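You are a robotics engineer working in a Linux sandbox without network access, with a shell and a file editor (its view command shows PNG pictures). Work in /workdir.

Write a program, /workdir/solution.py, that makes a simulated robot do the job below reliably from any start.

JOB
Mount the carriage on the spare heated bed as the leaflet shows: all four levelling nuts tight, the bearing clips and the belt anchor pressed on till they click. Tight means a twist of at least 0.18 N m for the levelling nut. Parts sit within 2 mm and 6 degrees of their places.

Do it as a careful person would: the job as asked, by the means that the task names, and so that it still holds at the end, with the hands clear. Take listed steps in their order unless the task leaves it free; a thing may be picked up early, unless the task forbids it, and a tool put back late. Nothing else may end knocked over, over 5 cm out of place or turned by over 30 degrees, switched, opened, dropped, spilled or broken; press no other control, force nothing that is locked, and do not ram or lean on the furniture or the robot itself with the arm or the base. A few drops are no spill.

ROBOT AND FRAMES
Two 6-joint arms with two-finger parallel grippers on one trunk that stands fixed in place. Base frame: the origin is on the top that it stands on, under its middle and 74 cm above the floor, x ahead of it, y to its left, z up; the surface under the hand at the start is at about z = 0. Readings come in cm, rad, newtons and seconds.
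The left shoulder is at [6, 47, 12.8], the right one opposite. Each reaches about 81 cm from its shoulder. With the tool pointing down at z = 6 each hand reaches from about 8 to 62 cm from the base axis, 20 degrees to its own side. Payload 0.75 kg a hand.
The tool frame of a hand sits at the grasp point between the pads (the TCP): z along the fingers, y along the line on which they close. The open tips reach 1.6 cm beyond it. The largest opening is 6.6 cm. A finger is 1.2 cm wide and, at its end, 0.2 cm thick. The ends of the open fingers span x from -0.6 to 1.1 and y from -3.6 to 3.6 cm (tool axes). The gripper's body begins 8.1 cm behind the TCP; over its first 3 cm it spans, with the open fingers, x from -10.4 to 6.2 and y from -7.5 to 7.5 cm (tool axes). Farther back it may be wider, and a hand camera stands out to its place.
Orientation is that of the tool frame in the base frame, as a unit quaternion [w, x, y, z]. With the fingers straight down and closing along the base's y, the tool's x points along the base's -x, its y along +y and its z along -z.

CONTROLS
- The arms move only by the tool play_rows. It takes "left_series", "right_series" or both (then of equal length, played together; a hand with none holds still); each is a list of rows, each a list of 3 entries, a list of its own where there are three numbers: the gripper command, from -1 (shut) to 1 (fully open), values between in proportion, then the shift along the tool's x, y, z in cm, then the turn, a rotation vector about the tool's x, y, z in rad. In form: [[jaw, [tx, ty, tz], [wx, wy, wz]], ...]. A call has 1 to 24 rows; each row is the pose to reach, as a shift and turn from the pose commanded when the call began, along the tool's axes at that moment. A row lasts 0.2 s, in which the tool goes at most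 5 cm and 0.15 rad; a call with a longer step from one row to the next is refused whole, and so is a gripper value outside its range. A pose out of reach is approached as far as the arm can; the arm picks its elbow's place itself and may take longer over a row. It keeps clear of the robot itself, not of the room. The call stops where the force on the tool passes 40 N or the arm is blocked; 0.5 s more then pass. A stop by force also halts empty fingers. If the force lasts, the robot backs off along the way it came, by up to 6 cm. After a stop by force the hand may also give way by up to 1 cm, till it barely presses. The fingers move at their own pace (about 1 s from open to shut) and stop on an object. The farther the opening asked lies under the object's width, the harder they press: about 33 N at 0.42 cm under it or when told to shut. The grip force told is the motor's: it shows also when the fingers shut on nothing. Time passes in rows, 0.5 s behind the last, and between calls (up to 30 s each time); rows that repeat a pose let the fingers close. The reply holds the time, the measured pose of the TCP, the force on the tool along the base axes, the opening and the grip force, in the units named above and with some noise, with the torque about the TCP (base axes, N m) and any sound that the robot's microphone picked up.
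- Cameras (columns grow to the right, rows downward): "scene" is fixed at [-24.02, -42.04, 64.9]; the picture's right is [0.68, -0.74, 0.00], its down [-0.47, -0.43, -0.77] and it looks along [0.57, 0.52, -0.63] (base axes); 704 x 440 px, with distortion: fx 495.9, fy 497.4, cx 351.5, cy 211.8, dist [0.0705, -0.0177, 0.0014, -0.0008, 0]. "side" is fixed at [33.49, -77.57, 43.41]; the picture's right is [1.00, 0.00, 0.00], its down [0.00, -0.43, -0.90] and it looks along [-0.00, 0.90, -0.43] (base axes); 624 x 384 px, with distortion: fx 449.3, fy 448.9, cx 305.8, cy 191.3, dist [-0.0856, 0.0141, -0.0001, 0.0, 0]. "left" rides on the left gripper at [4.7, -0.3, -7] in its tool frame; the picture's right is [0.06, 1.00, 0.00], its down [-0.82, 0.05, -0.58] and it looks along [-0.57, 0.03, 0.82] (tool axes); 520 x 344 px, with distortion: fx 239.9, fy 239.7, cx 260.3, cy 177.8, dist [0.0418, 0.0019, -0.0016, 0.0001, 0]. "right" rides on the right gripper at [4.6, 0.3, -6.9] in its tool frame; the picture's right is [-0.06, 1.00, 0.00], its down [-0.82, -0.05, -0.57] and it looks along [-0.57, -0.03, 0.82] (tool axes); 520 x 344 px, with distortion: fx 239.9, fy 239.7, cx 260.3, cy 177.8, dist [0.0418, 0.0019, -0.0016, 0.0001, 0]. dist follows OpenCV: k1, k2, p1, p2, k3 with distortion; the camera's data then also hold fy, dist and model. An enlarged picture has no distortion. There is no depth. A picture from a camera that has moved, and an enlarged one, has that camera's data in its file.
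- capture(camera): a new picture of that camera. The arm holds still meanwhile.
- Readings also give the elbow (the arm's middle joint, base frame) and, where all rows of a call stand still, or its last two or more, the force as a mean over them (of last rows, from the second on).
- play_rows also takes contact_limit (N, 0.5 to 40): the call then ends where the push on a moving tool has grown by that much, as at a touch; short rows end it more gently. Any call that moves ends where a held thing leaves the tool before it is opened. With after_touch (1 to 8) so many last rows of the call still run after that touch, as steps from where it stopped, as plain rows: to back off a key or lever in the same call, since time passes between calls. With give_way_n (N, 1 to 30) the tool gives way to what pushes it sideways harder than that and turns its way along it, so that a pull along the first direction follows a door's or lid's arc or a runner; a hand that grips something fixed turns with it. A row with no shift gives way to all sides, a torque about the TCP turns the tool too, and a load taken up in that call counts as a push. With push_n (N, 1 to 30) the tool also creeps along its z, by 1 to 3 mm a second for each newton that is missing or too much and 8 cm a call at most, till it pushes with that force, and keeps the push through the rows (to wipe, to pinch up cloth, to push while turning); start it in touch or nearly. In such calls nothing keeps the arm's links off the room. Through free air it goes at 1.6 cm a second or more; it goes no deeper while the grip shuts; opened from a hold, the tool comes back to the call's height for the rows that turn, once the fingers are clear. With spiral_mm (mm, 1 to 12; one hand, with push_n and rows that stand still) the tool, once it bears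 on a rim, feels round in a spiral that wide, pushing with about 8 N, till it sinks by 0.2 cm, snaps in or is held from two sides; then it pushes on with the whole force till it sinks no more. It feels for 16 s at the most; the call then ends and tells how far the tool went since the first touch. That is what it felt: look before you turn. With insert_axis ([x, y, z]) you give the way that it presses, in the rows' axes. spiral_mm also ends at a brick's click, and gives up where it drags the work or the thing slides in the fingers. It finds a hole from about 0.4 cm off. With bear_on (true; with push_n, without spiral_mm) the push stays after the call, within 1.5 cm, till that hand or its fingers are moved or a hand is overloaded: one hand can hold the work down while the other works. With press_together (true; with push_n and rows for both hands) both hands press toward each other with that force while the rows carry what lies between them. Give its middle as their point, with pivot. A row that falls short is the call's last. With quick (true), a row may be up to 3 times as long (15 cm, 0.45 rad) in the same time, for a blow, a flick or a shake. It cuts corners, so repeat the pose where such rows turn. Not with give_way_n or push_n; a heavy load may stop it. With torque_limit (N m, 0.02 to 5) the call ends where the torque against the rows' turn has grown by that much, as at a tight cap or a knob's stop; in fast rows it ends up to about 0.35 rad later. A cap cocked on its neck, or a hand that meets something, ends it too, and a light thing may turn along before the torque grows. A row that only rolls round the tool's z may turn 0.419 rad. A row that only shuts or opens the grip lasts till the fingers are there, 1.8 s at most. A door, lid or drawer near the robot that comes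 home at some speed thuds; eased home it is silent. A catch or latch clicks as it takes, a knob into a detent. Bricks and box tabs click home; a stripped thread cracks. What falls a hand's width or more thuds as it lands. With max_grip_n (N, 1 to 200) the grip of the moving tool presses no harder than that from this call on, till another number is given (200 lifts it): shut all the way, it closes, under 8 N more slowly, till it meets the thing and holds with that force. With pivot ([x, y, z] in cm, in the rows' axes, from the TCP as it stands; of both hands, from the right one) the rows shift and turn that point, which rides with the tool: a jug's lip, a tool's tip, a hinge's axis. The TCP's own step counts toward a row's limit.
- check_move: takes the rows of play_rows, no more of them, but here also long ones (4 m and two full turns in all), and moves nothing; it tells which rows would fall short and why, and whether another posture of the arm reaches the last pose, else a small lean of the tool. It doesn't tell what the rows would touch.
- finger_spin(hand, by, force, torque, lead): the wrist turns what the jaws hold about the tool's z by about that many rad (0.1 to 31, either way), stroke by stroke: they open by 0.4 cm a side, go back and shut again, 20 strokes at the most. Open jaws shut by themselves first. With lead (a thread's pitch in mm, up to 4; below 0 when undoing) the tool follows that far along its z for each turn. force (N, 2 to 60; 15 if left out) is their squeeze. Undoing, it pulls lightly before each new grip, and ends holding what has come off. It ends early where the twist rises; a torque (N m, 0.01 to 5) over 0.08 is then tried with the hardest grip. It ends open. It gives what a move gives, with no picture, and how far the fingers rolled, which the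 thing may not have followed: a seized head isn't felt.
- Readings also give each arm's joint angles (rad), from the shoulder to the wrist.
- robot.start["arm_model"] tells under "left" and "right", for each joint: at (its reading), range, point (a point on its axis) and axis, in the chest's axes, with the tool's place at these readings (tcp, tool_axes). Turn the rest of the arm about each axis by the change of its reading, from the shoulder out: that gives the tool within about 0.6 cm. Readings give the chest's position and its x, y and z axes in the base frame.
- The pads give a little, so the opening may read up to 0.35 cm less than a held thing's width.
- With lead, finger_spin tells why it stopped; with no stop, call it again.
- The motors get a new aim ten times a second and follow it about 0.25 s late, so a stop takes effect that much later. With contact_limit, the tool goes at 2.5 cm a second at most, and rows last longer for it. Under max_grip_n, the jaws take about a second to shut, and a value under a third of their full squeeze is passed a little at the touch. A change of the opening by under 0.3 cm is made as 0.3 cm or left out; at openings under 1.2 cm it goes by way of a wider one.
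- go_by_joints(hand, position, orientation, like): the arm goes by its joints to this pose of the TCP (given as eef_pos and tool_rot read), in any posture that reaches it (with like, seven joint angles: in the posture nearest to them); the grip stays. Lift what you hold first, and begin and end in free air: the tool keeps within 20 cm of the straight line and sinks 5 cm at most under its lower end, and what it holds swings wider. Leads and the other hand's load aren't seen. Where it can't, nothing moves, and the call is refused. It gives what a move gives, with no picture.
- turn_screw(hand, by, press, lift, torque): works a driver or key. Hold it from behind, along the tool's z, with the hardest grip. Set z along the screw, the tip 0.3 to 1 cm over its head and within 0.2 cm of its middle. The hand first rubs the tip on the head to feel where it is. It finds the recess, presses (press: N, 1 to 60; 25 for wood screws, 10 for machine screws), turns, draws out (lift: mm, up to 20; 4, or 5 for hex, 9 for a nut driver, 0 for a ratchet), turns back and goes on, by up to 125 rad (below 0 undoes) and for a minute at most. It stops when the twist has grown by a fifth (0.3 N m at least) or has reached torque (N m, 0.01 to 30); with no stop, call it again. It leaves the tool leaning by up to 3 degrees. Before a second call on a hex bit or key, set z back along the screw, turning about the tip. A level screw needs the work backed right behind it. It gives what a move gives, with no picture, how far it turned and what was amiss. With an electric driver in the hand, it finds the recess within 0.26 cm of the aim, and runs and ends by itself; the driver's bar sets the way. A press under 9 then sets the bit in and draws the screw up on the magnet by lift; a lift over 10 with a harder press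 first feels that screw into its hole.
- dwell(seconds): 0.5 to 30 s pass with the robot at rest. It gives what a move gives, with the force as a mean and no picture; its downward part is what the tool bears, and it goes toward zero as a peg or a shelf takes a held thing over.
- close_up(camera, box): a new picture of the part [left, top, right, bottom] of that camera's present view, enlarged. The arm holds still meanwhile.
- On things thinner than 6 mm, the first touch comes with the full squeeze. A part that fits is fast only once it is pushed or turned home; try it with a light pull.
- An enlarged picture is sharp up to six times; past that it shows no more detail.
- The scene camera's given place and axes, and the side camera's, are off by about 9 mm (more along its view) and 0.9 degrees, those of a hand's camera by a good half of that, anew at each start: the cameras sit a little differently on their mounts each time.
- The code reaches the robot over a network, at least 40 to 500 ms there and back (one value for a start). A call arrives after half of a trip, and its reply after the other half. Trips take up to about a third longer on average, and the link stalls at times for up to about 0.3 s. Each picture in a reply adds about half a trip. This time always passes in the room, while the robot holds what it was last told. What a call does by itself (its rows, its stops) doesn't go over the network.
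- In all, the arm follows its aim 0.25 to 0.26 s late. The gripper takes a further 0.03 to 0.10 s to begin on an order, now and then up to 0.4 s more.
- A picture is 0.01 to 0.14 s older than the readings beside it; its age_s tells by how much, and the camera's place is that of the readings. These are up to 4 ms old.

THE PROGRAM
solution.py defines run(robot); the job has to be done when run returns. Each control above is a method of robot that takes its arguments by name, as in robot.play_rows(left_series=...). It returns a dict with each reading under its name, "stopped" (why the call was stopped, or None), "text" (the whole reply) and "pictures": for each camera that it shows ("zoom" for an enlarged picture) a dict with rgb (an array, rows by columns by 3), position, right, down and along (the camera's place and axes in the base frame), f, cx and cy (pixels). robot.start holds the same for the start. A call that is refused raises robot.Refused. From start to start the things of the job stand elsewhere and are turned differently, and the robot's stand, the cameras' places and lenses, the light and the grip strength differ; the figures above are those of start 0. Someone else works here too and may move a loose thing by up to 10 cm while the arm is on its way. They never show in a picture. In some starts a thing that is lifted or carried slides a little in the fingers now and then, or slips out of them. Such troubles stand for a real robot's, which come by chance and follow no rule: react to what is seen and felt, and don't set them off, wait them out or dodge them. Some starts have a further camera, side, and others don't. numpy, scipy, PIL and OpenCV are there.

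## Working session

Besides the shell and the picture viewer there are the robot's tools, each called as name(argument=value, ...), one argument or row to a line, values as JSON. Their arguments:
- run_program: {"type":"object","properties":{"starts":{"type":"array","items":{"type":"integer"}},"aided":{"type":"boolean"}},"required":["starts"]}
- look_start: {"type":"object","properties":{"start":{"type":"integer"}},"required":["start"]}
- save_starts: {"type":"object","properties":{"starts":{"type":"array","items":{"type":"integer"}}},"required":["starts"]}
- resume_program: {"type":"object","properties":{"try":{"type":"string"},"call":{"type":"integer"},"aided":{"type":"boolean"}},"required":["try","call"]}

Start 0 reads:
clock: 0.0
left_eef_pos: [33.01, 12.89, 24.21]
left_tool_rot: [-0.004, 0.0, 1.0, 0.004]
left_wrist_force: [0.6, 0.0, 1.0]
left_wrist_torque: [0.03, 0.03, 0.02]
left_gripper_width: 6.6
left_gripper_force: 0.0
left_joint angles: [0.901, 0.281, 0.0, 1.148, 0.002, 1.724, 0.899]
left_elbow: [14.71, 35.99, 40.0]
right_eef_pos: [31.73, -15.79, 21.5]
right_tool_rot: [-0.004, 0.002, 1.0, -0.004]
right_wrist_force: [-0.2, 1.0, -0.8]
right_wrist_torque: [0.03, 0.0, -0.03]
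right_gripper_width: 6.6
right_gripper_force: 0.0
right_joint angles: [0.881, 0.159, 0.0, 1.412, 0.002, 1.581, 0.883]
right_elbow: [12.81, -38.81, 41.49]
chest position: [-0.01, 0.02, 12.81]
chest axes: [[1.0, 0.0004, 0.0], [-0.0004, 1.0, 0.0], [0.0, 0.0, 1.0]]
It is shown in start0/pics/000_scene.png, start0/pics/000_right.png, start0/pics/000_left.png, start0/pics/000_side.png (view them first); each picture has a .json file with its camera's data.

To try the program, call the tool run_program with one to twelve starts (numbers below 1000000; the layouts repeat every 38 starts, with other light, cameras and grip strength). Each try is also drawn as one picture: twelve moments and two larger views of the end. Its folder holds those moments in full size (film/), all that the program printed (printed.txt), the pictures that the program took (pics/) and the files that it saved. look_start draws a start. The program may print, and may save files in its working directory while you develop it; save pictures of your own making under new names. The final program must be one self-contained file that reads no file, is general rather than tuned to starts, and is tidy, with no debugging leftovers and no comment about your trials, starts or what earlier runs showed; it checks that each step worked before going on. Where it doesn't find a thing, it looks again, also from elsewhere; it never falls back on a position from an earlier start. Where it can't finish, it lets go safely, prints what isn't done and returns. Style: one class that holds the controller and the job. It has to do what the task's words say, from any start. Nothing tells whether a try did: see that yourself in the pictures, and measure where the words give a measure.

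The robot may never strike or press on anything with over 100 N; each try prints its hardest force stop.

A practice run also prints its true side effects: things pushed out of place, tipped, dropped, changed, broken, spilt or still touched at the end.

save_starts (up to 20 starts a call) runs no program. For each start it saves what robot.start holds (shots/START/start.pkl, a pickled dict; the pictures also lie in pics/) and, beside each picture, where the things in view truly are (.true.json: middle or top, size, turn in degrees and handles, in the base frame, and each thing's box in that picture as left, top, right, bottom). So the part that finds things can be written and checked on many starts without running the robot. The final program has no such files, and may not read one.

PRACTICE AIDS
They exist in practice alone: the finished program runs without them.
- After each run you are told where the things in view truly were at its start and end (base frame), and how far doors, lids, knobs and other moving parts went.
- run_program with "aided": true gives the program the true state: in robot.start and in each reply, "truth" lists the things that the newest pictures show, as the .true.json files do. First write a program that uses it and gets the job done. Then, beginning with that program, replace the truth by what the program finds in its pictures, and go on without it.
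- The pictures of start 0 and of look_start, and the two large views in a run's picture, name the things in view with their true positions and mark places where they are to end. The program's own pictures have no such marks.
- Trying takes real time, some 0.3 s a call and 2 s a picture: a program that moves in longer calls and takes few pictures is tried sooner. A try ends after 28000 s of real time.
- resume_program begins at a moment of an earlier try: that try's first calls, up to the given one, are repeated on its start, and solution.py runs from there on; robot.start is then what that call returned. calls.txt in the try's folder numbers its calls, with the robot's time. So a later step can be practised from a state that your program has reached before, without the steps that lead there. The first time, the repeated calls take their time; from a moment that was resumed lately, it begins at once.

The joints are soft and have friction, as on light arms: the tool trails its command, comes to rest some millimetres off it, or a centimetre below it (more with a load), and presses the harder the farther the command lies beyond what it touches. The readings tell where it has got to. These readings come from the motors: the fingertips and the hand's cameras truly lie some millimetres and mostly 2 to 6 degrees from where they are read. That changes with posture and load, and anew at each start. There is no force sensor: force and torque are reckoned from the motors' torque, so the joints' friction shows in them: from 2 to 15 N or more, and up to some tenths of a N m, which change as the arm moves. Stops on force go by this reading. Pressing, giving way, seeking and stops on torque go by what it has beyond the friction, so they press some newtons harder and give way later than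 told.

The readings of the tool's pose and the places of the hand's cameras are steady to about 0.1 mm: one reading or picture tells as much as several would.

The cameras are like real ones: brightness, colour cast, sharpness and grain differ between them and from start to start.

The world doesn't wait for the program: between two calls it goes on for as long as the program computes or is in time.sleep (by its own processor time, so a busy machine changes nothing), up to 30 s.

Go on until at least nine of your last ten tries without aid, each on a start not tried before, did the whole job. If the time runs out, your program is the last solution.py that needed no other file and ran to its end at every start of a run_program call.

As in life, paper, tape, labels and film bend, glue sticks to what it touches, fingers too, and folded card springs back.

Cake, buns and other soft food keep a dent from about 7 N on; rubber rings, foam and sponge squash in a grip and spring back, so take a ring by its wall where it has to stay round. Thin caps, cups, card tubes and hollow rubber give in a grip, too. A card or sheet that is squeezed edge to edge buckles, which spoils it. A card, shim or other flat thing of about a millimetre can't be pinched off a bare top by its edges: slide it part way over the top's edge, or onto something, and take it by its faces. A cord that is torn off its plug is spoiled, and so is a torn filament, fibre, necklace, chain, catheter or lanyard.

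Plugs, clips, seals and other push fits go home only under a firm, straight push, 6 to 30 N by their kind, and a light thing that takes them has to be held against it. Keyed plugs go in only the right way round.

```bash
cd /workdir; ls -laR . | head -60; cat start0/pics/*.json | head -150; nproc; free -g; python3 -c "import cv2, numpy, scipy; print(cv2.__version__, numpy.__version__, scipy.__version__)"
```

```text
.:
total 16
drwxr-xr-x  4 agent agent 4096 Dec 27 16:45 .
drwxr-xr-x 22 root  root  4096 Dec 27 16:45 ..
drwxr-xr-x  2 agent agent 4096 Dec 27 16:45 pics
drwxr-xr-x  3 agent agent 4096 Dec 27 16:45 start0

./pics:
total 8
drwxr-xr-x 2 agent agent 4096 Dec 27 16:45 .
drwxr-xr-x 4 agent agent 4096 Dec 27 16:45 ..

./start0:
total 12
drwxr-xr-x 3 agent agent 4096 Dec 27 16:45 .
drwxr-xr-x 4 agent agent 4096 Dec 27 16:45 ..
drwxr-xr-x 2 agent agent 4096 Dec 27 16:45 pics

./start0/pics:
total 1312
drwxr-xr-x 2 agent agent   4096 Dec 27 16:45 .
drwxr-xr-x 3 agent agent   4096 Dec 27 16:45 ..
-rw-r--r-- 1 agent agent    270 Jan  1  1970 000_left.json
-rw-r--r-- 1 agent agent 223699 Jan  1  1970 000_left.png
-rw-r--r-- 1 agent agent    274 Jan  1  1970 000_right.json
-rw-r--r-- 1 agent agent 269241 Jan  1  1970 000_right.png
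-rw-r--r-- 1 agent agent    275 Jan  1  1970 000_scene.json
-rw-r--r-- 1 agent agent 471817 Jan  1  1970 000_scene.png
-rw-r--r-- 1 agent agent    268 Jan  1  1970 000_side.json
-rw-r--r-- 1 agent agent 344874 Jan  1  1970 000_side.png
{"position": [28.29, 12.6, 31.25], "right": [-0.0591, 0.9982, 0.008], "down": [0.822, 0.0442, 0.5678], "along": [0.5664, 0.0401, -0.8232], "f": 239.9, "cx": 260.3, "cy": 177.8, "fy": 239.7, "dist": [0.0418, 0.0019, -0.0016, 0.0001, 0], "model": "radial", "age_s": 0.038}{"position": [27.1, -15.52, 28.31], "right": [0.0633, 0.998, -0.0098], "down": [0.8215, -0.0465, 0.5684], "along": [0.5668, -0.0441, -0.8227], "f": 239.9, "cx": 260.3, "cy": 177.8, "fy": 239.7, "dist": [0.0418, 0.0019, -0.0016, 0.0001, 0], "model": "radial", "age_s": 0.044}{"position": [-24.02, -42.04, 64.9], "right": [0.6763, -0.7366, 0.0], "down": [-0.4659, -0.4278, -0.7745], "along": [0.5705, 0.5238, -0.6326], "f": 495.9, "cx": 351.5, "cy": 211.8, "fy": 497.4, "dist": [0.0705, -0.0177, 0.0014, -0.0008, 0], "model": "radial", "age_s": 0.046}{"position": [33.49, -77.57, 43.41], "right": [1.0, 0.0028, 0.0], "down": [0.0012, -0.4336, -0.9011], "along": [-0.0025, 0.9011, -0.4336], "f": 449.3, "cx": 305.8, "cy": 191.3, "fy": 448.9, "dist": [-0.0856, 0.0141, -0.0001, 0.0, 0], "model": "radial", "age_s": 0.026}2
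               total        used        free      shared  buff/cache   available
Mem:               3           0           3           0           0           3
Swap:              0           0           0
4.12.0 2.3.5 1.16.1
```

View /workdir/start0/pics/000_scene.png

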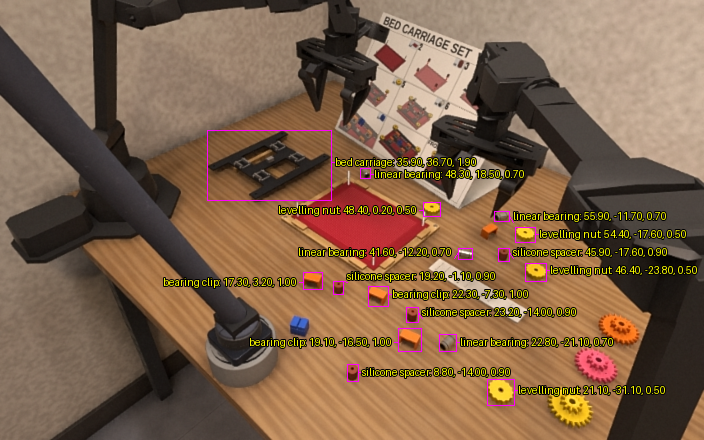

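View /workdir/start0/pics/000_right.png

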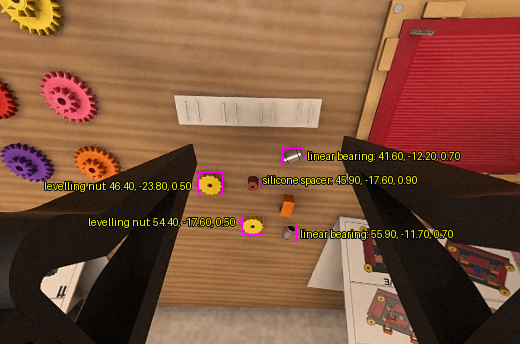

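View /workdir/start0/pics/000_left.png

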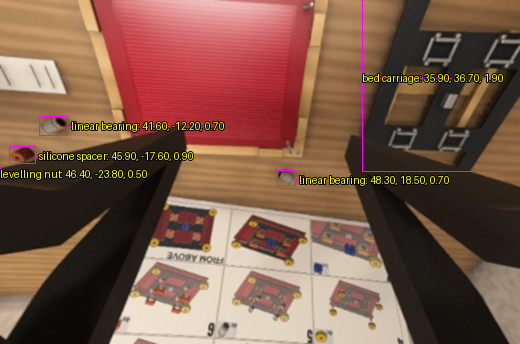

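View /workdir/start0/pics/000_side.png

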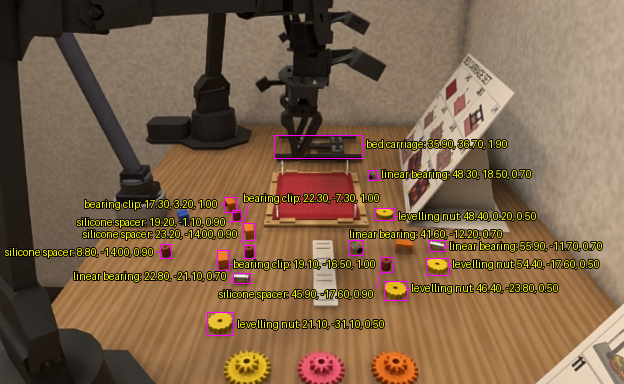

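save_starts(
  starts=[0,1,2,3,4,5,6,7,8,9,10,11,12,13,14,15,16,17,18,19],
)

```text
shots/0: start.pkl, pics/000_scene.true.json, pics/000_right.true.json, pics/000_left.true.json, pics/000_side.true.json
shots/1: start.pkl, pics/000_scene.true.json, pics/000_right.true.json, pics/000_left.true.json, pics/000_side.true.json
shots/2: start.pkl, pics/000_scene.true.json, pics/000_right.true.json, pics/000_left.true.json, pics/000_side.true.json
shots/3: start.pkl, pics/000_scene.true.json, pics/000_right.true.json, pics/000_left.true.json, pics/000_side.true.json
shots/4: start.pkl, pics/000_scene.true.json, pics/000_right.true.json, pics/000_left.true.json, pics/000_side.true.json
shots/5: start.pkl, pics/000_scene.true.json, pics/000_right.true.json, pics/000_left.true.json, pics/000_side.true.json
shots/6: start.pkl, pics/000_scene.true.json, pics/000_right.true.json, pics/000_left.true.json, pics/000_side.true.json
shots/7: start.pkl, pics/000_scene.true.json, pics/000_right.true.json, pics/000_left.true.json, pics/000_side.true.json
shots/8: start.pkl, pics/000_scene.true.json, pics/000_right.true.json, pics/000_left.true.json, pics/000_side.true.json
shots/9: start.pkl, pics/000_scene.true.json, pics/000_right.true.json, pics/000_left.true.json, pics/000_side.true.json
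shots/10: start.pkl, pics/000_scene.true.json, pics/000_right.true.json, pics/000_left.true.json, pics/000_side.true.json
shots/11: start.pkl, pics/000_scene.true.json, pics/000_right.true.json, pics/000_left.true.json, pics/000_side.true.json
shots/12: start.pkl, pics/000_scene.true.json, pics/000_right.true.json, pics/000_left.true.json, pics/000_side.true.json
shots/13: start.pkl, pics/000_scene.true.json, pics/000_right.true.json, pics/000_left.true.json, pics/000_side.true.json
shots/14: start.pkl, pics/000_scene.true.json, pics/000_right.true.json, pics/000_left.true.json, pics/000_side.true.json
shots/15: start.pkl, pics/000_scene.true.json, pics/000_right.true.json, pics/000_left.true.json, pics/000_side.true.json
shots/16: start.pkl, pics/000_scene.true.json, pics/000_right.true.json, pics/000_left.true.json, pics/000_side.true.json
shots/17: start.pkl, pics/000_scene.true.json, pics/000_right.true.json, pics/000_left.true.json, pics/000_side.true.json
shots/18: start.pkl, pics/000_scene.true.json, pics/000_right.true.json, pics/000_left.true.json, pics/000_side.true.json
shots/19: start.pkl, pics/000_scene.true.json, pics/000_right.true.json, pics/000_left.true.json, pics/000_side.true.json
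```

```bash
cd /workdir; ls -R shots | head -40; cat shots/0/pics/*scene.true.json
```

```text
shots:
0
1
10
11
12
13
14
15
16
17
18
19
2
3
4
5
6
7
8
9

shots/0:
pics
start.pkl

shots/0/pics:
000_left.json
000_left.png
000_left.true.json
000_right.json
000_right.png
000_right.true.json
000_scene.json
000_scene.png
000_scene.true.json
000_side.json
000_side.png
000_side.true.json

{"time_s": 0.0, "things": [{"name": "bed carriage", "centre": [35.9, 36.7, 1.9], "size": [22.2, 17.2, 1.3], "yaw": 180.0, "tilt": 0, "foot_top_z": [1.2, 2.5], "box": [207, 130, 331, 200]}, {"name": "silicone spacer", "centre": [19.2, -1.1, 0.9], "size": [1.6, 1.6, 1.8], "yaw": 89.0, "tilt": 0, "foot_top_z": [0.0, 1.8], "box": [333, 281, 343, 294]}, {"name": "linear bearing", "centre": [22.8, -21.1, 0.7], "size": [1.5, 2.4, 1.5], "yaw": 86.0, "tilt": 0, "foot_top_z": [0.0, 1.5], "box": [439, 334, 456, 351]}, {"name": "silicone spacer", "centre": [45.9, -17.6, 0.9], "size": [1.6, 1.6, 1.8], "yaw": 175.0, "tilt": 0, "foot_top_z": [0.0, 1.8], "box": [498, 248, 509, 261]}, {"name": "linear bearing", "centre": [41.6, -12.2, 0.7], "size": [1.5, 2.4, 1.5], "yaw": 26.0, "tilt": 0, "foot_top_z": [0.0, 1.5], "box": [458, 248, 472, 259]}, {"name": "silicone spacer", "centre": [8.8, -14.0, 0.9], "size": [1.6, 1.6, 1.8], "yaw": -115.0, "tilt": 0, "foot_top_z": [0.0, 1.8], "box": [347, 364, 358, 381]}, {"name": "linear bearing", "centre": [48.3, 18.5, 0.7], "size": [1.5, 2.4, 1.5], "yaw": -29.0, "tilt": 0, "foot_top_z": [0.0, 1.5], "box": [360, 168, 370, 178]}, {"name": "silicone spacer", "centre": [23.2, -14.0, 0.9], "size": [1.6, 1.6, 1.8], "yaw": -141.0, "tilt": 0, "foot_top_z": [0.0, 1.8], "box": [406, 307, 418, 322]}, {"name": "linear bearing", "centre": [55.9, -11.7, 0.7], "size": [1.5, 2.4, 1.5], "yaw":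 67.0, "tilt": 0, "foot_top_z": [0.0, 1.5], "box": [494, 211, 509, 221]}, {"name": "levelling nut", "centre": [48.4, 0.2, 0.5], "size": [3.4, 3.4, 1.0], "yaw": -101.0, "tilt": 0, "foot_top_z": [0.0, 1.0], "box": [423, 202, 440, 216]}, {"name": "levelling nut", "centre": [21.1, -31.1, 0.5], "size": [3.4, 3.4, 1.0], "yaw": 8.0, "tilt": 0, "foot_top_z": [0.0, 1.0], "box": [487, 379, 514, 405]}, {"name": "levelling nut", "centre": [54.4, -17.6, 0.5], "size": [3.4, 3.4, 1.0], "yaw": 127.0, "tilt": 0, "foot_top_z": [0.0, 1.0], "box": [515, 227, 535, 242]}, {"name": "levelling nut", "centre": [46.4, -23.8, 0.5], "size": [3.4, 3.4, 1.0], "yaw": -53.0, "tilt": 0, "foot_top_z": [0.0, 1.0], "box": [525, 263, 546, 281]}, {"name": "bearing clip", "centre": [17.3, 3.2, 1.0], "size": [2.9, 1.6, 1.9], "yaw": -65.0, "tilt": 0, "foot_top_z": [0.0, 1.9], "box": [303, 272, 322, 289]}, {"name": "bearing clip", "centre": [22.3, -7.3, 1.0], "size": [2.9, 1.6, 1.9], "yaw": -76.0, "tilt": 0, "foot_top_z": [0.0, 1.9], "box": [368, 286, 388, 306]}, {"name": "bearing clip", "centre": [19.1, -16.5, 1.0], "size": [2.9, 1.6, 1.9], "yaw": -76.0, "tilt": 0, "foot_top_z": [0.0, 1.9], "box": [398, 328, 421, 351]}]}
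```

```bash
cd /workdir; python3 -c "
import pickle
s=pickle.load(open('shots/0/start.pkl','rb'))
for k,v in s.items():
    if k=='pictures':
        for c,p in v.items(): print(c,{a:(b if a!='rgb' else b.shape) for a,b in p.items()})
    else: print(k,repr(v))
"
python3 - <<'E'
import cv2, numpy as np
ims=[cv2.imread(f'/workdir/shots/{i}/pics/000_scene.png') for i in range(20)]
print([i.shape for i in ims])
import os
os.makedirs('/workdir/v',exist_ok=True)
for k in range(0,20,6):
    l=[cv2.resize(i,(704,440)) for i in ims[k:k+6]]
    while len(l)<6: l.append(l[0]*0)
    cv2.imwrite(f'/workdir/v/sc{k}.png',np.vstack([np.hstack(l[j:j+2]) for j in (0,2,4)]))
E
```

```text
stopped None
text 'clock: 0.0\nleft_eef_pos: [33.01, 12.89, 24.21]\nleft_tool_rot: [-0.004, 0.0, 1.0, 0.004]\nleft_wrist_force: [0.6, 0.0, 1.0]\nleft_wrist_torque: [0.03, 0.03, 0.02]\nleft_gripper_width: 6.6\nleft_gripper_force: 0.0\nleft_joint angles: [0.901, 0.281, 0.0, 1.148, 0.002, 1.724, 0.899]\nleft_elbow: [14.71, 35.99, 40.0]\nright_eef_pos: [31.73, -15.79, 21.5]\nright_tool_rot: [-0.004, 0.002, 1.0, -0.004]\nright_wrist_force: [-0.2, 1.0, -0.8]\nright_wrist_torque: [0.03, 0.0, -0.03]\nright_gripper_width: 6.6\nright_gripper_force: 0.0\nright_joint angles: [0.881, 0.159, 0.0, 1.412, 0.002, 1.581, 0.883]\nright_elbow: [12.81, -38.81, 41.49]\nchest position: [-0.01, 0.02, 12.81]\nchest axes: [[1.0, 0.0004, 0.0], [-0.0004, 1.0, 0.0], [0.0, 0.0, 1.0]]'
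clock 0.0
left_eef_pos [33.01, 12.89, 24.21]
left_tool_rot [-0.004, 0.0, 1.0, 0.004]
left_wrist_force [0.6, 0.0, 1.0]
left_wrist_torque [0.03, 0.03, 0.02]
left_gripper_width 6.6
left_gripper_force 0.0
left_joint angles [0.901, 0.281, 0.0, 1.148, 0.002, 1.724, 0.899]
left_elbow [14.71, 35.99, 40.0]
right_eef_pos [31.73, -15.79, 21.5]
right_tool_rot [-0.004, 0.002, 1.0, -0.004]
right_wrist_force [-0.2, 1.0, -0.8]
right_wrist_torque [0.03, 0.0, -0.03]
right_gripper_width 6.6
right_gripper_force 0.0
right_joint angles [0.881, 0.159, 0.0, 1.412, 0.002, 1.581, 0.883]
right_elbow [12.81, -38.81, 41.49]
chest position [-0.01, 0.02, 12.81]
chest axes [[1.0, 0.0004, 0.0], [-0.0004, 1.0, 0.0], [0.0, 0.0, 1.0]]
scene {'position': array([-24.02, -42.04,  64.9 ]), 'right': array([ 0.6763, -0.7366,  0.    ]), 'down': array([-0.4659, -0.4278, -0.7745]), 'along': array([ 0.5705,  0.5238, -0.6326]), 'f': 495.9, 'cx': 351.5, 'cy': 211.8, 'fy': 497.4, 'dist': array([ 0.0705, -0.0177,  0.0014, -0.0008,  0.    ]), 'model': 'radial', 'age_s': 0.046, 'rgb': (440, 704, 3)}
right {'position': array([ 27.1 , -15.52,  28.31]), 'right': array([ 0.0633,  0.998 , -0.0098]), 'down': array([ 0.8215, -0.0465,  0.5684]), 'along': array([ 0.5668, -0.0441, -0.8227]), 'f': 239.9, 'cx': 260.3, 'cy': 177.8, 'fy': 239.7, 'dist': array([ 0.0418,  0.0019, -0.0016,  0.0001,  0.    ]), 'model': 'radial', 'age_s': 0.044, 'rgb': (344, 520, 3)}
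left {'position': array([28.29, 12.6 , 31.25]), 'right': array([-0.0591,  0.9982,  0.008 ]), 'down': array([0.822 , 0.0442, 0.5678]), 'along': array([ 0.5664,  0.0401, -0.8232]), 'f': 239.9, 'cx': 260.3, 'cy': 177.8, 'fy': 239.7, 'dist': array([ 0.0418,  0.0019, -0.0016,  0.0001,  0.    ]), 'model': 'radial', 'age_s': 0.038, 'rgb': (344, 520, 3)}
side {'position': array([ 33.49, -77.57,  43.41]), 'right': array([1.    , 0.0028, 0.    ]), 'down': array([ 0.0012, -0.4336, -0.9011]), 'along': array([-0.0025,  0.9011, -0.4336]), 'f': 449.3, 'cx': 305.8, 'cy': 191.3, 'fy': 448.9, 'dist': array([-0.0856,  0.0141, -0.0001,  0.    ,  0.    ]), 'model': 'radial', 'age_s': 0.026, 'rgb': (384, 624, 3)}
arm_model {'left': {'at': [0.90094, 0.28152, 0.0, 1.1479, 0.00105, 1.72508, 0.89954], 'range': [[-3.05433, 3.05433], [-1.81514, 1.22173], [0.0, 0.0], [0.03491, 3.10669], [-3.05433, 3.05433], [-1.8326, 2.19911], [-3.05433, 3.05433]], 'point': [[6.0, 47.0, -4.8], [6.0, 47.0, 0.0], [6.0, 47.0, 0.0], [14.72, 35.98, 27.17], [27.02, 20.46, 29.99], [33.16, 12.7, 31.4], [33.07, 12.8, 20.93]], 'axis': [[0.0, 0.0, -1.0], [0.784, 0.6208, 0.0], [0.0, 0.0, 0.0], [0.784, 0.6208, 0.0], [-0.6146, 0.7761, -0.1411], [0.7841, 0.6207, -0.0011], [0.0088, -0.0093, 0.9999]], 'slides': [False, False, False, False, False, False, False], 'tcp': [32.99, 12.89, 11.43], 'tool_axes': [[-1.0, 0.0008, 0.008], [0.0008, 1.0, 0.0093], [-0.008, 0.0093, -0.9999]]}, 'right': {'at': [0.88087, 0.15917, 0.0, 1.41232, 0.0014, 1.58127, 0.88349], 'range': [[-3.05433, 3.05433], [-1.81514, 1.22173], [0.0, 0.0], [0.03491, 3.10669], [-3.05433, 3.05433], [-1.8326, 2.19911], [-3.05433, 3.05433]], 'point': [[6.0, -47.0, -4.8], [6.0, -47.0, 0.0], [6.0, -47.0, 0.0], [12.77, -38.8, 28.68], [25.5, -23.37, 28.67], [31.87, -15.66, 28.66],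 [31.78, -15.74, 18.19]], 'axis': [[0.0, 0.0, 1.0], [-0.7712, 0.6365, 0.0], [0.0, 0.0, 0.0], [-0.7712, 0.6365, 0.0], [0.6365, 0.7712, -0.0007], [-0.7712, 0.6365, 0.0014], [-0.0082, -0.0078, -0.9999]], 'slides': [False, False, False, False, False, False, False], 'tcp': [31.71, -15.82, 8.69], 'tool_axes': [[-1.0, 0.0036, 0.0074], [0.0035, 1.0, -0.0078], [-0.0074, -0.0078, -0.9999]]}}
[(440, 704, 3), (440, 704, 3), (440, 704, 3), (440, 704, 3), (440, 704, 3), (440, 704, 3), (440, 704, 3), (440, 704, 3), (440, 704, 3), (440, 704, 3), (440, 704, 3), (440, 704, 3), (440, 704, 3), (440, 704, 3), (440, 704, 3), (440, 704, 3), (440, 704, 3), (440, 704, 3), (440, 704, 3), (440, 704, 3)]
```

View /workdir/v/sc0.png

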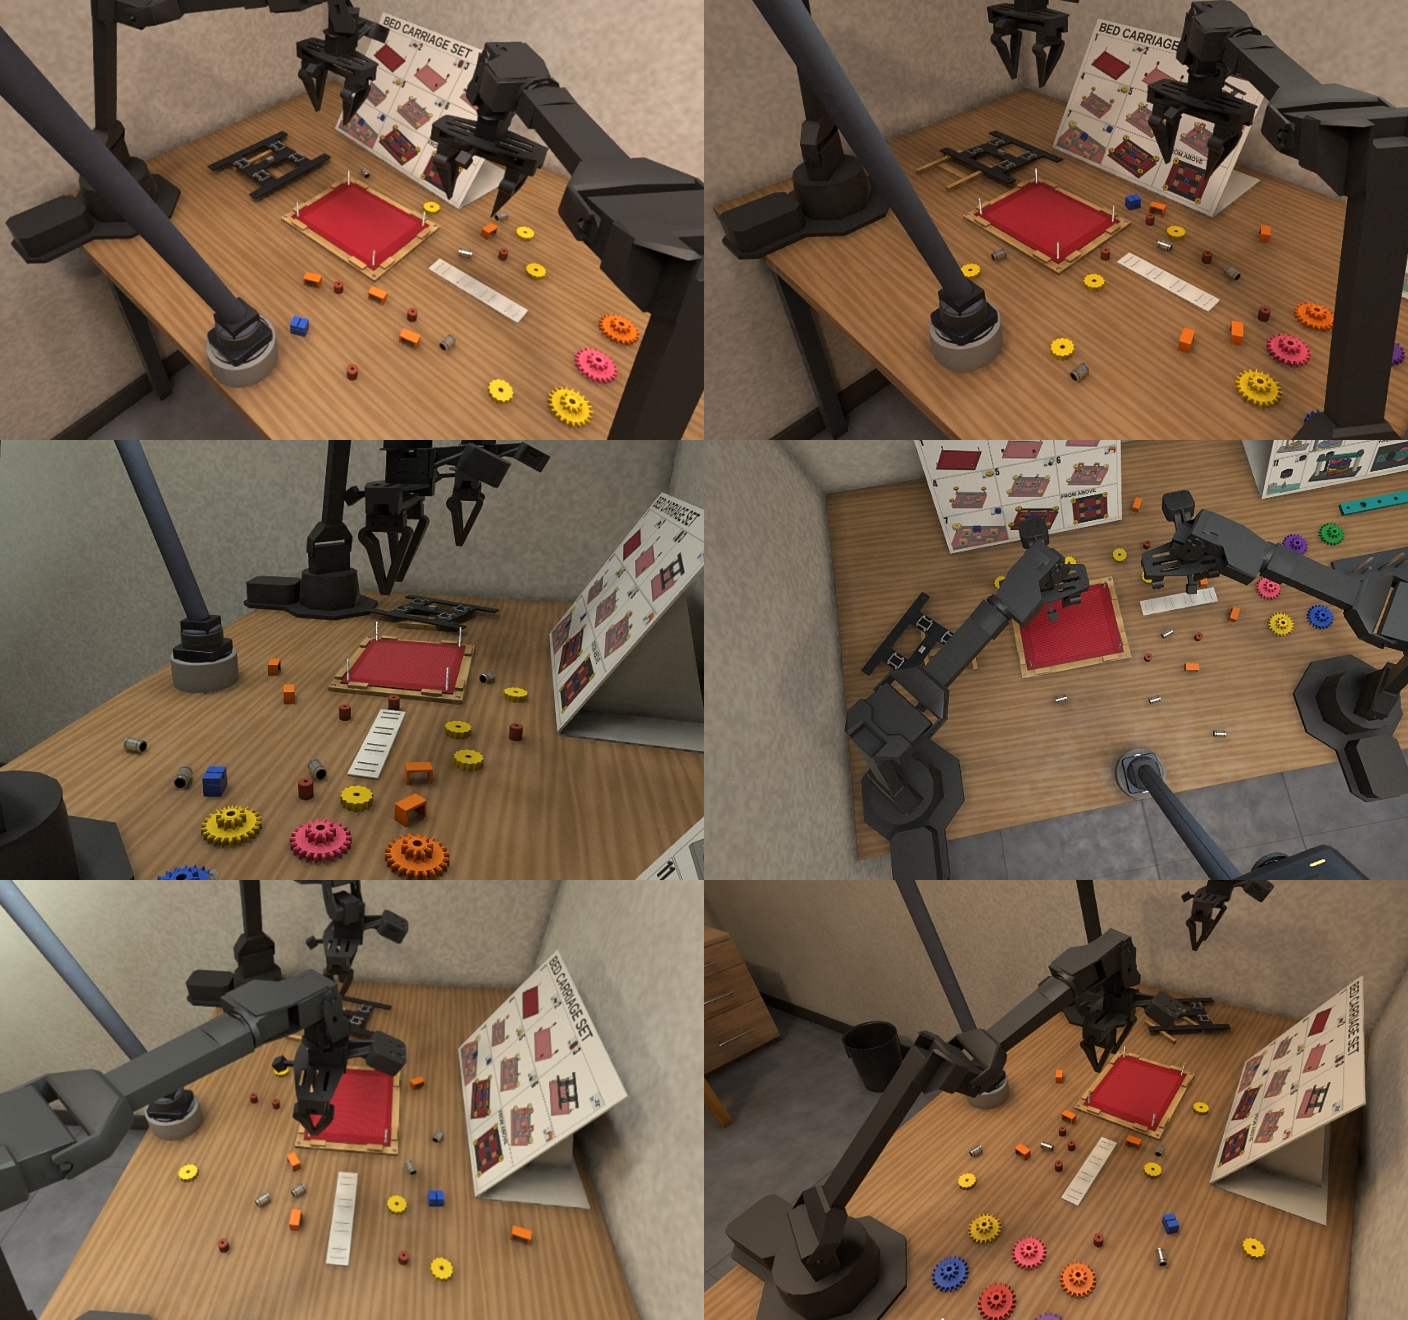

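View /workdir/v/sc6.png

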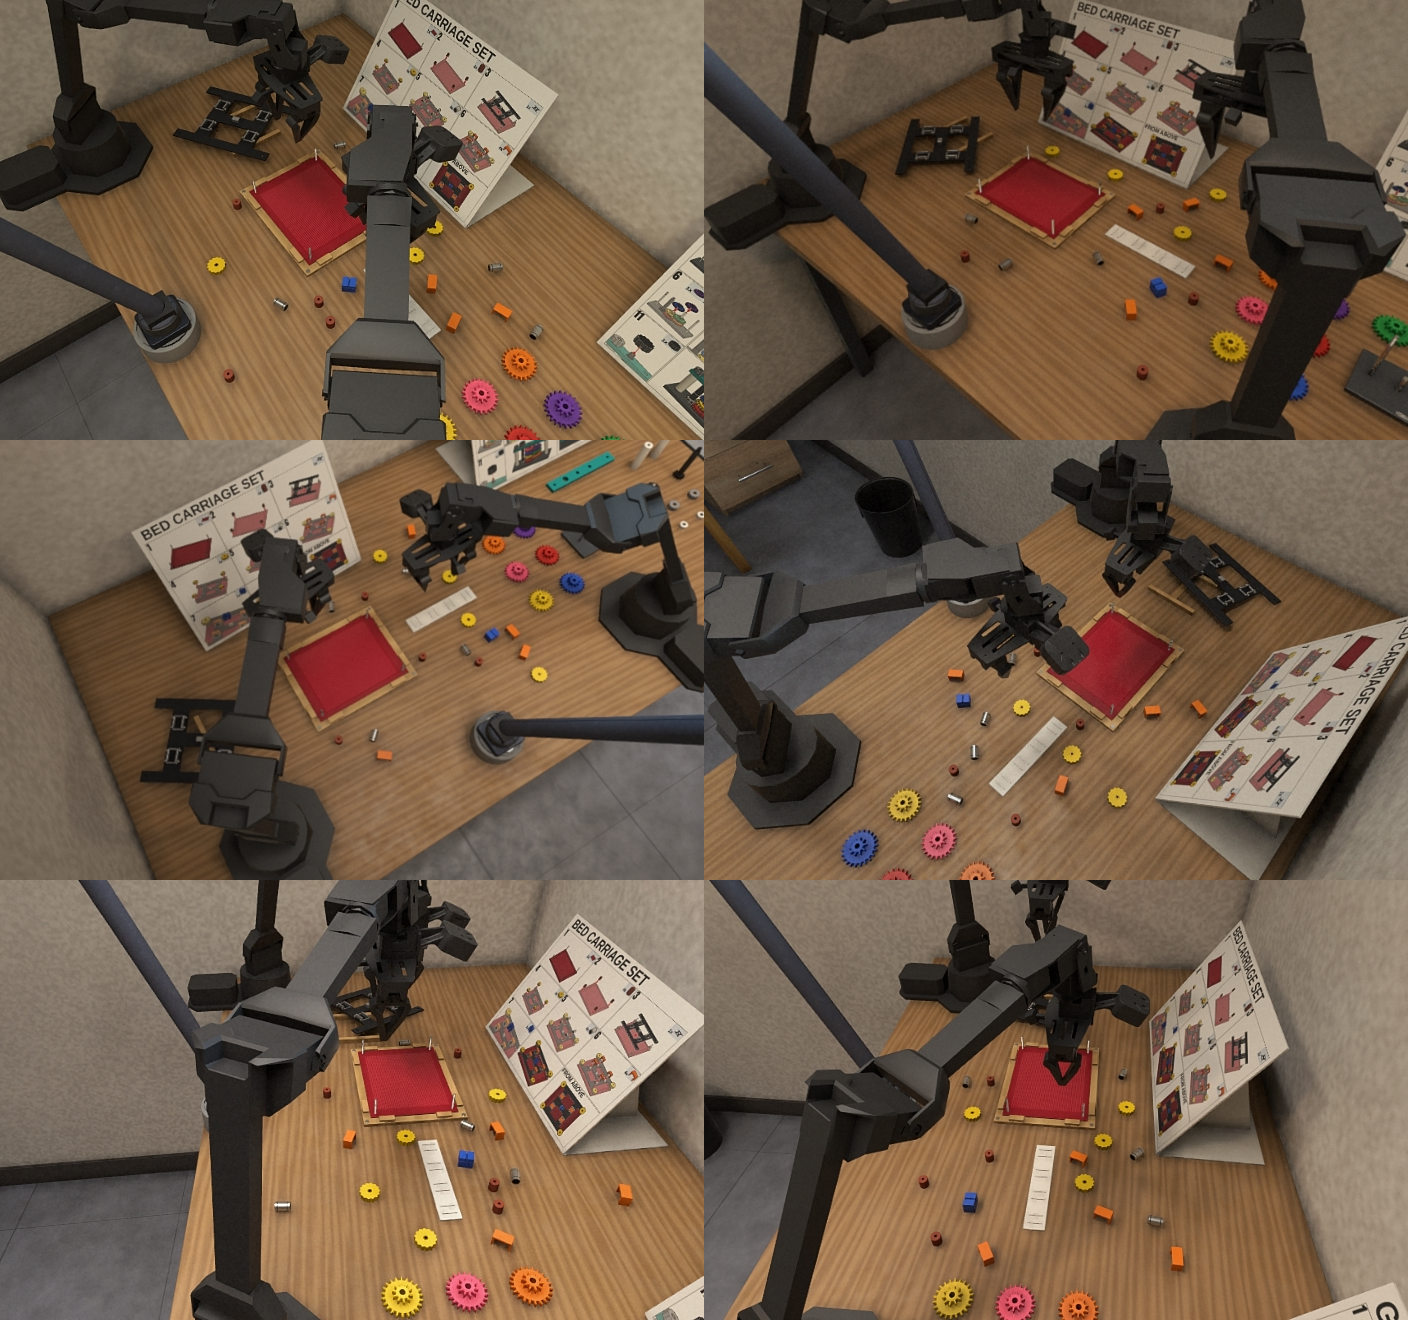

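save_starts(
  starts=[20,21,22,23,24,25,26,27,28,29,30,31,32,33,34,35,36,37],
)

```text
shots/20: start.pkl, pics/000_scene.true.json, pics/000_right.true.json, pics/000_left.true.json, pics/000_side.true.json
shots/21: start.pkl, pics/000_scene.true.json, pics/000_right.true.json, pics/000_left.true.json, pics/000_side.true.json
shots/22: start.pkl, pics/000_scene.true.json, pics/000_right.true.json, pics/000_left.true.json, pics/000_side.true.json
shots/23: start.pkl, pics/000_scene.true.json, pics/000_right.true.json, pics/000_left.true.json, pics/000_side.true.json
shots/24: start.pkl, pics/000_scene.true.json, pics/000_right.true.json, pics/000_left.true.json, pics/000_side.true.json
shots/25: start.pkl, pics/000_scene.true.json, pics/000_right.true.json, pics/000_left.true.json, pics/000_side.true.json
shots/26: start.pkl, pics/000_scene.true.json, pics/000_right.true.json, pics/000_left.true.json, pics/000_side.true.json
shots/27: start.pkl, pics/000_scene.true.json, pics/000_right.true.json, pics/000_left.true.json, pics/000_side.true.json
shots/28: start.pkl, pics/000_scene.true.json, pics/000_right.true.json, pics/000_left.true.json, pics/000_side.true.json
shots/29: start.pkl, pics/000_scene.true.json, pics/000_right.true.json, pics/000_left.true.json, pics/000_side.true.json
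shots/30: start.pkl, pics/000_scene.true.json, pics/000_right.true.json, pics/000_left.true.json, pics/000_side.true.json
shots/31: start.pkl, pics/000_scene.true.json, pics/000_right.true.json, pics/000_left.true.json, pics/000_side.true.json
shots/32: start.pkl, pics/000_scene.true.json, pics/000_right.true.json, pics/000_left.true.json, pics/000_side.true.json
shots/33: start.pkl, pics/000_scene.true.json, pics/000_right.true.json, pics/000_left.true.json, pics/000_side.true.json
shots/34: start.pkl, pics/000_scene.true.json, pics/000_right.true.json, pics/000_left.true.json, pics/000_side.true.json
shots/35: start.pkl, pics/000_scene.true.json, pics/000_right.true.json, pics/000_left.true.json, pics/000_side.true.json
shots/36: start.pkl, pics/000_scene.true.json, pics/000_right.true.json, pics/000_left.true.json, pics/000_side.true.json
shots/37: start.pkl, pics/000_scene.true.json, pics/000_right.true.json, pics/000_left.true.json, pics/000_side.true.json
```

```bash
cd /workdir; python3 - <<'E'
import json,glob,collections,pickle
import numpy as np
allt=collections.defaultdict(list)
for s in range(38):
    seen={}
    for f in glob.glob(f'shots/{s}/pics/*.true.json'):
        for t in json.load(open(f))['things']:
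            seen[(t['name'],tuple(t['centre']))]=t
    c=collections.Counter(k[0] for k in seen)
    st=pickle.load(open(f'shots/{s}/start.pkl','rb'))
    print(s,dict(c), list(st['pictures']), st['left_eef_pos'],st['right_eef_pos'], st['chest position'])
    for k,t in seen.items(): allt[k[0]].append(t)
for n,l in allt.items():
    c=np.array([t['centre'] for t in l])
    print(n,len(l),c.min(0),c.max(0),set(tuple(t['size']) for t in l),set(t['tilt'] for t in l), set(k for t in l for k in t))
print([(t['centre'],t['yaw']) for t in allt['bed carriage']])
E
```

```text
0 {'bed carriage': 1, 'silicone spacer': 4, 'linear bearing': 4, 'levelling nut': 4, 'bearing clip': 3} ['scene', 'right', 'left', 'side'] [33.01, 12.89, 24.21] [31.73, -15.79, 21.5] [-0.01, 0.02, 12.81]
1 {'bed carriage': 1, 'silicone spacer': 4, 'linear bearing': 4, 'levelling nut': 4, 'bearing clip': 3} ['scene', 'right', 'left', 'side'] [30.88, 17.43, 27.92] [33.02, -12.8, 21.45] [0.0, 0.02, 12.8]
2 {'bed carriage': 1, 'silicone spacer': 4, 'linear bearing': 4, 'levelling nut': 4, 'bearing clip': 3} ['scene', 'right', 'left', 'side'] [37.27, 19.04, 21.48] [32.62, -13.71, 21.4] [-0.0, 0.01, 12.8]
3 {'bed carriage': 1, 'silicone spacer': 4, 'linear bearing': 4, 'levelling nut': 4, 'bearing clip': 3} ['scene', 'right', 'left', 'side'] [32.96, 12.99, 21.39] [33.12, -12.4, 21.45] [-0.02, 0.0, 12.79]
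4 {'bed carriage': 1, 'silicone spacer': 4, 'linear bearing': 4, 'levelling nut': 4, 'bearing clip': 3} ['scene', 'right', 'left', 'side'] [31.93, 15.33, 24.66] [32.25, -14.66, 21.46] [-0.01, -0.0, 12.81]
5 {'bed carriage': 1, 'silicone spacer': 4, 'linear bearing': 4, 'levelling nut': 4, 'bearing clip': 3} ['scene', 'right', 'left', 'side'] [32.4, 42.42, 28.23] [28.95, 0.46, 21.25] [-0.01, -0.01, 12.8]
6 {'bed carriage': 1, 'silicone spacer': 4, 'linear bearing': 4, 'levelling nut': 4, 'bearing clip': 3} ['scene', 'right', 'left', 'side'] [33.44, 11.68, 21.46] [30.71, -17.69, 25.28] [-0.01, -0.0, 12.81]
7 {'bed carriage': 1, 'silicone spacer': 4, 'linear bearing': 4, 'levelling nut': 4, 'bearing clip': 3} ['scene', 'right', 'left', 'side'] [34.5, 8.16, 21.44] [36.02, -29.22, 27.02] [0.0, -0.01, 12.8]
8 {'bed carriage': 1, 'silicone spacer': 4, 'linear bearing': 4, 'levelling nut': 4, 'bearing clip': 3} ['scene', 'right', 'left', 'side'] [32.73, 26.12, 25.58] [28.94, -1.46, 21.32] [0.01, 0.0, 12.8]
9 {'bed carriage': 1, 'silicone spacer': 4, 'linear bearing': 4, 'levelling nut': 4, 'bearing clip': 3} ['scene', 'right', 'left', 'side'] [33.62, 11.22, 21.45] [32.32, -14.46, 23.71] [0.0, -0.01, 12.78]
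10 {'bed carriage': 1, 'silicone spacer': 4, 'linear bearing': 4, 'levelling nut': 4, 'bearing clip': 3} ['scene', 'right', 'left', 'side'] [33.11, 12.6, 21.43] [26.68, -11.4, 27.64] [-0.0, -0.0, 12.78]
11 {'bed carriage': 1, 'silicone spacer': 4, 'linear bearing': 4, 'levelling nut': 4, 'bearing clip': 3} ['scene', 'right', 'left', 'side'] [28.19, 21.52, 29.45] [34.95, -5.73, 21.33] [-0.0, -0.01, 12.8]
12 {'bed carriage': 1, 'silicone spacer': 4, 'linear bearing': 4, 'levelling nut': 4, 'bearing clip': 3} ['scene', 'right', 'left', 'side'] [39.34, 36.27, 24.96] [29.02, -0.62, 21.19] [0.0, -0.0, 12.8]
13 {'bed carriage': 1, 'silicone spacer': 4, 'linear bearing': 4, 'levelling nut': 4, 'bearing clip': 3} ['scene', 'right', 'left', 'side'] [26.37, 12.13, 29.1] [31.72, -15.87, 23.88] [0.01, 0.01, 12.8]
14 {'bed carriage': 1, 'silicone spacer': 4, 'linear bearing': 4, 'levelling nut': 4, 'bearing clip': 3} ['scene', 'right', 'left', 'side'] [34.85, 6.4, 21.3] [29.98, -18.91, 27.98] [0.02, 0.01, 12.82]
15 {'bed carriage': 1, 'silicone spacer': 4, 'linear bearing': 4, 'levelling nut': 4, 'bearing clip': 3} ['scene', 'right', 'left', 'side'] [33.16, 12.48, 24.69] [33.64, -11.12, 24.34] [0.02, -0.0, 12.79]
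16 {'bed carriage': 1, 'silicone spacer': 4, 'linear bearing': 4, 'levelling nut': 4, 'bearing clip': 3} ['scene', 'right', 'left', 'side'] [32.53, 14.01, 21.41] [32.82, -13.31, 21.4] [0.02, -0.01, 12.81]
17 {'bed carriage': 1, 'silicone spacer': 4, 'linear bearing': 4, 'levelling nut': 4, 'bearing clip': 3} ['scene', 'right', 'left', 'side'] [32.0, 26.99, 27.8] [34.68, -7.22, 21.3] [0.02, 0.02, 12.8]
18 {'bed carriage': 1, 'silicone spacer': 4, 'linear bearing': 4, 'levelling nut': 4, 'bearing clip': 3} ['scene', 'right', 'left', 'side'] [32.68, 13.74, 21.51] [32.84, -13.18, 21.47] [-0.0, -0.01, 12.8]
19 {'bed carriage': 1, 'silicone spacer': 4, 'linear bearing': 4, 'levelling nut': 4, 'bearing clip': 3} ['scene', 'right', 'left', 'side'] [30.45, 18.28, 28.54] [32.69, -13.63, 21.53] [0.01, -0.01, 12.8]
20 {'bed carriage': 1, 'silicone spacer': 4, 'linear bearing': 4, 'levelling nut': 4, 'bearing clip': 3} ['scene', 'right', 'left', 'side'] [33.5, 11.52, 21.34] [31.43, -16.39, 28.04] [-0.02, 0.01, 12.81]
21 {'bed carriage': 1, 'silicone spacer': 4, 'linear bearing': 4, 'levelling nut': 4, 'bearing clip': 3} ['scene', 'right', 'left', 'side'] [31.88, 27.14, 26.08] [28.92, -1.1, 21.31] [0.01, -0.01, 12.8]
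22 {'bed carriage': 1, 'silicone spacer': 4, 'linear bearing': 4, 'levelling nut': 4, 'bearing clip': 3} ['scene', 'right', 'left', 'side'] [36.33, 20.68, 21.46] [34.67, -7.15, 21.26] [0.0, 0.0, 12.79]
23 {'bed carriage': 1, 'silicone spacer': 4, 'linear bearing': 4, 'levelling nut': 4, 'bearing clip': 3} ['scene', 'right', 'left', 'side'] [34.99, 5.76, 23.49] [28.48, -21.12, 29.36] [0.01, 0.01, 12.8]
24 {'bed carriage': 1, 'silicone spacer': 4, 'linear bearing': 4, 'levelling nut': 4, 'bearing clip': 3} ['scene', 'right', 'left', 'side'] [34.04, 10.02, 25.22] [36.53, -20.36, 21.56] [-0.0, 0.01, 12.78]
25 {'bed carriage': 1, 'silicone spacer': 4, 'linear bearing': 4, 'levelling nut': 4, 'bearing clip': 3} ['scene', 'right', 'left', 'side'] [28.73, 4.15, 26.61] [38.62, -28.67, 24.14] [0.01, -0.01, 12.8]
26 {'bed carriage': 1, 'silicone spacer': 4, 'linear bearing': 4, 'levelling nut': 4, 'bearing clip': 3} ['scene', 'right', 'left', 'side'] [32.81, 13.38, 21.43] [33.65, -10.97, 21.34] [-0.01, -0.01, 12.82]
27 {'bed carriage': 1, 'silicone spacer': 4, 'linear bearing': 4, 'levelling nut': 4, 'bearing clip': 3} ['scene', 'right', 'left', 'side'] [30.06, 18.74, 27.02] [33.3, -12.03, 25.83] [0.01, 0.02, 12.81]
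28 {'bed carriage': 1, 'silicone spacer': 4, 'linear bearing': 4, 'levelling nut': 4, 'bearing clip': 3} ['scene', 'right', 'left', 'side'] [36.28, 20.85, 21.52] [33.72, -10.94, 24.17] [0.02, 0.0, 12.8]
29 {'bed carriage': 1, 'silicone spacer': 4, 'linear bearing': 4, 'levelling nut': 4, 'bearing clip': 3} ['scene', 'right', 'left', 'side'] [35.56, 22.1, 21.52] [33.26, -11.95, 21.45] [0.02, -0.02, 12.81]
30 {'bed carriage': 1, 'silicone spacer': 4, 'linear bearing': 4, 'levelling nut': 4, 'bearing clip': 3} ['scene', 'right', 'left', 'side'] [30.38, 18.3, 28.36] [33.18, -12.39, 21.46] [-0.0, -0.0, 12.79]
31 {'bed carriage': 1, 'silicone spacer': 4, 'linear bearing': 4, 'levelling nut': 4, 'bearing clip': 3} ['scene', 'right', 'left', 'side'] [33.98, 9.97, 24.29] [28.27, -21.39, 32.73] [0.0, -0.01, 12.81]
32 {'bed carriage': 1, 'silicone spacer': 4, 'linear bearing': 4, 'levelling nut': 4, 'bearing clip': 3} ['scene', 'right', 'left', 'side'] [31.65, 15.99, 23.85] [34.41, -8.52, 21.28] [0.0, 0.0, 12.8]
33 {'bed carriage': 1, 'silicone spacer': 4, 'linear bearing': 4, 'levelling nut': 4, 'bearing clip': 3} ['scene', 'right', 'left', 'side'] [32.4, 14.41, 21.5] [31.44, -16.22, 23.53] [-0.01, 0.01, 12.82]
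34 {'bed carriage': 1, 'silicone spacer': 4, 'linear bearing': 4, 'levelling nut': 4, 'bearing clip': 3} ['scene', 'right', 'left', 'side'] [32.48, 14.22, 21.45] [33.8, -10.57, 21.4] [0.0, -0.0, 12.81]
35 {'bed carriage': 1, 'silicone spacer': 4, 'linear bearing': 4, 'levelling nut': 4, 'bearing clip': 3} ['scene', 'right', 'left', 'side'] [33.24, 12.25, 21.52] [32.91, -13.04, 21.46] [0.01, 0.0, 12.78]
36 {'bed carriage': 1, 'silicone spacer': 4, 'linear bearing': 4, 'levelling nut': 4, 'bearing clip': 3} ['scene', 'right', 'left', 'side'] [32.53, 14.0, 21.4] [30.83, -17.52, 28.68] [-0.01, 0.01, 12.82]
37 {'bed carriage': 1, 'silicone spacer': 4, 'linear bearing': 4, 'levelling nut': 4, 'bearing clip': 3} ['scene', 'right', 'left', 'side'] [33.04, 12.73, 21.4] [31.81, -15.68, 26.19] [-0.01, 0.01, 12.81]
bed carriage 38 [25.1 31.8  1.3] [49.4 55.3  1.9] {(22.2, 17.2, 1.3)} {0, 4, 5, 6, 7} {'name', 'box', 'yaw', 'size', 'foot_top_z', 'centre', 'tilt'}
silicone spacer 152 [  4.2 -36.7   0.9] [57.6 27.7  0.9] {(1.6, 1.6, 1.8)} {0} {'name', 'box', 'yaw', 'size', 'foot_top_z', 'centre', 'tilt'}
linear bearing 152 [  2.5 -36.9   0.7] [61.3 21.6  1.1] {(1.5, 2.4, 1.5)} {0, 45} {'name', 'box', 'yaw', 'size', 'foot_top_z', 'centre', 'tilt'}
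levelling nut 152 [  6.6 -31.1   0.5] [62.7 33.5  0.5] {(3.4, 3.4, 1.0)} {0} {'name', 'box', 'yaw', 'size', 'foot_top_z', 'centre', 'tilt'}
bearing clip 114 [  4.5 -32.7   1. ] [67.1 34.   1. ] {(2.9, 1.6, 1.9)} {0} {'name', 'box', 'yaw', 'size', 'foot_top_z', 'centre', 'tilt'}
[([35.9, 36.7, 1.9], 180.0), ([41.1, 37.9, 1.3], 92.0), ([29.7, 44.5, 1.9], 158.0), ([35.4, 41.1, 1.9], 136.0), ([29.1, 41.6, 1.5], 165.0), ([28.6, 55.2, 1.8], 32.0), ([34.2, 38.0, 1.9], 124.0), ([33.5, 38.0, 1.9], -137.0), ([30.4, 51.7, 1.8], -124.0), ([40.5, 41.9, 1.8], -19.0), ([31.1, 37.5, 1.7], 34.0), ([27.1, 41.3, 1.9], -15.0), ([35.5, 48.4, 1.8], -72.0), ([25.1, 36.4, 1.5], 76.0), ([32.1, 42.6, 1.7], -56.0), ([41.7, 32.7, 1.8], -175.0), ([29.4, 36.9, 1.6], -4.0), ([30.5, 46.7, 1.8], -147.0), ([30.1, 41.5, 1.8], -139.0), ([39.7, 41.3, 1.8], 70.0), ([26.9, 38.3, 1.7], -120.0), ([40.1, 55.3, 1.5], -99.0), ([32.6, 36.8, 1.9], -177.0), ([43.3, 42.1, 1.7], 97.0), ([33.2, 36.3, 1.8], -82.0), ([29.8, 36.0, 1.7], 41.0), ([26.4, 35.7, 1.6], -23.0), ([38.9, 36.0, 1.9], 86.0), ([26.8, 42.1, 1.9], -117.0), ([30.4, 49.6, 1.9], 128.0), ([34.6, 50.3, 1.8], -34.0), ([31.6, 41.3, 1.8], -141.0), ([31.0, 40.6, 1.8], -84.0), ([31.4, 39.3, 1.8], 88.0), ([27.7, 36.6, 1.6], 157.0), ([32.6, 31.8, 1.8], 163.0), ([49.4, 42.8, 1.7], -17.0), ([37.4, 40.5, 1.8], 93.0)]
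```

```bash
cd /workdir; cat > solution.py <<'E'
import numpy as np, cv2
from scipy.spatial.transform import Rotation as Rot
def q2R(q): return Rot.from_quat([q[1],q[2],q[3],q[0]]).as_matrix()
def R2q(R):
    q=Rot.from_matrix(R).as_quat(); return [float(q[3]),float(q[0]),float(q[1]),float(q[2])]
DOWN=np.diag([-1.,1,-1])
def down(yaw,pitch=0):
    return Rot.from_euler('z',yaw,degrees=True).as_matrix()@Rot.from_euler('y',-pitch,degrees=True).as_matrix()@DOWN
def run(robot):
    def go(h,p,R):
        r=robot.go_by_joints(hand=h,position=list(map(float,p)),orientation=R2q(R))
        print(r['text'])
        return r
    def cap(c):
        r=robot.capture(camera=c); print(r['text']); return r
    go('right',[30,-25,25],down(0))
    go('left',[36,10,20],down(0,25))
    cap('left')
    for box in ([100,60,420,280],):
        r=robot.close_up(camera='left',box=box); print(r['text'])
    go('left',[30,36,14],down(0,-20))
    cap('left')
    r=robot.close_up(camera='left',box=[100,0,420,220]); print(r['text'])
    go('left',[25,45,28],down(0))
    cap('scene')
    r=robot.close_up(camera='scene',box=[330,5,530,135]); print(r['text'], r['pictures']['zoom']['rgb'].shape)
    r=robot.close_up(camera='scene',box=[330,90,530,215]); print(r['text'])
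    r=robot.close_up(camera='scene',box=[200,120,340,210]); print(r['text'])
    r=robot.close_up(camera='scene',box=[275,160,445,280]); print(r['text'])
    r=robot.close_up(camera='scene',box=[280,260,400,340]); print(r['text'])
    r=robot.close_up(camera='side',box=[140,185,280,290]); print(r['text'])
    r=robot.close_up(camera='side',box=[260,120,380,230]); print(r['text'])
E
```

```text
(no output)
```

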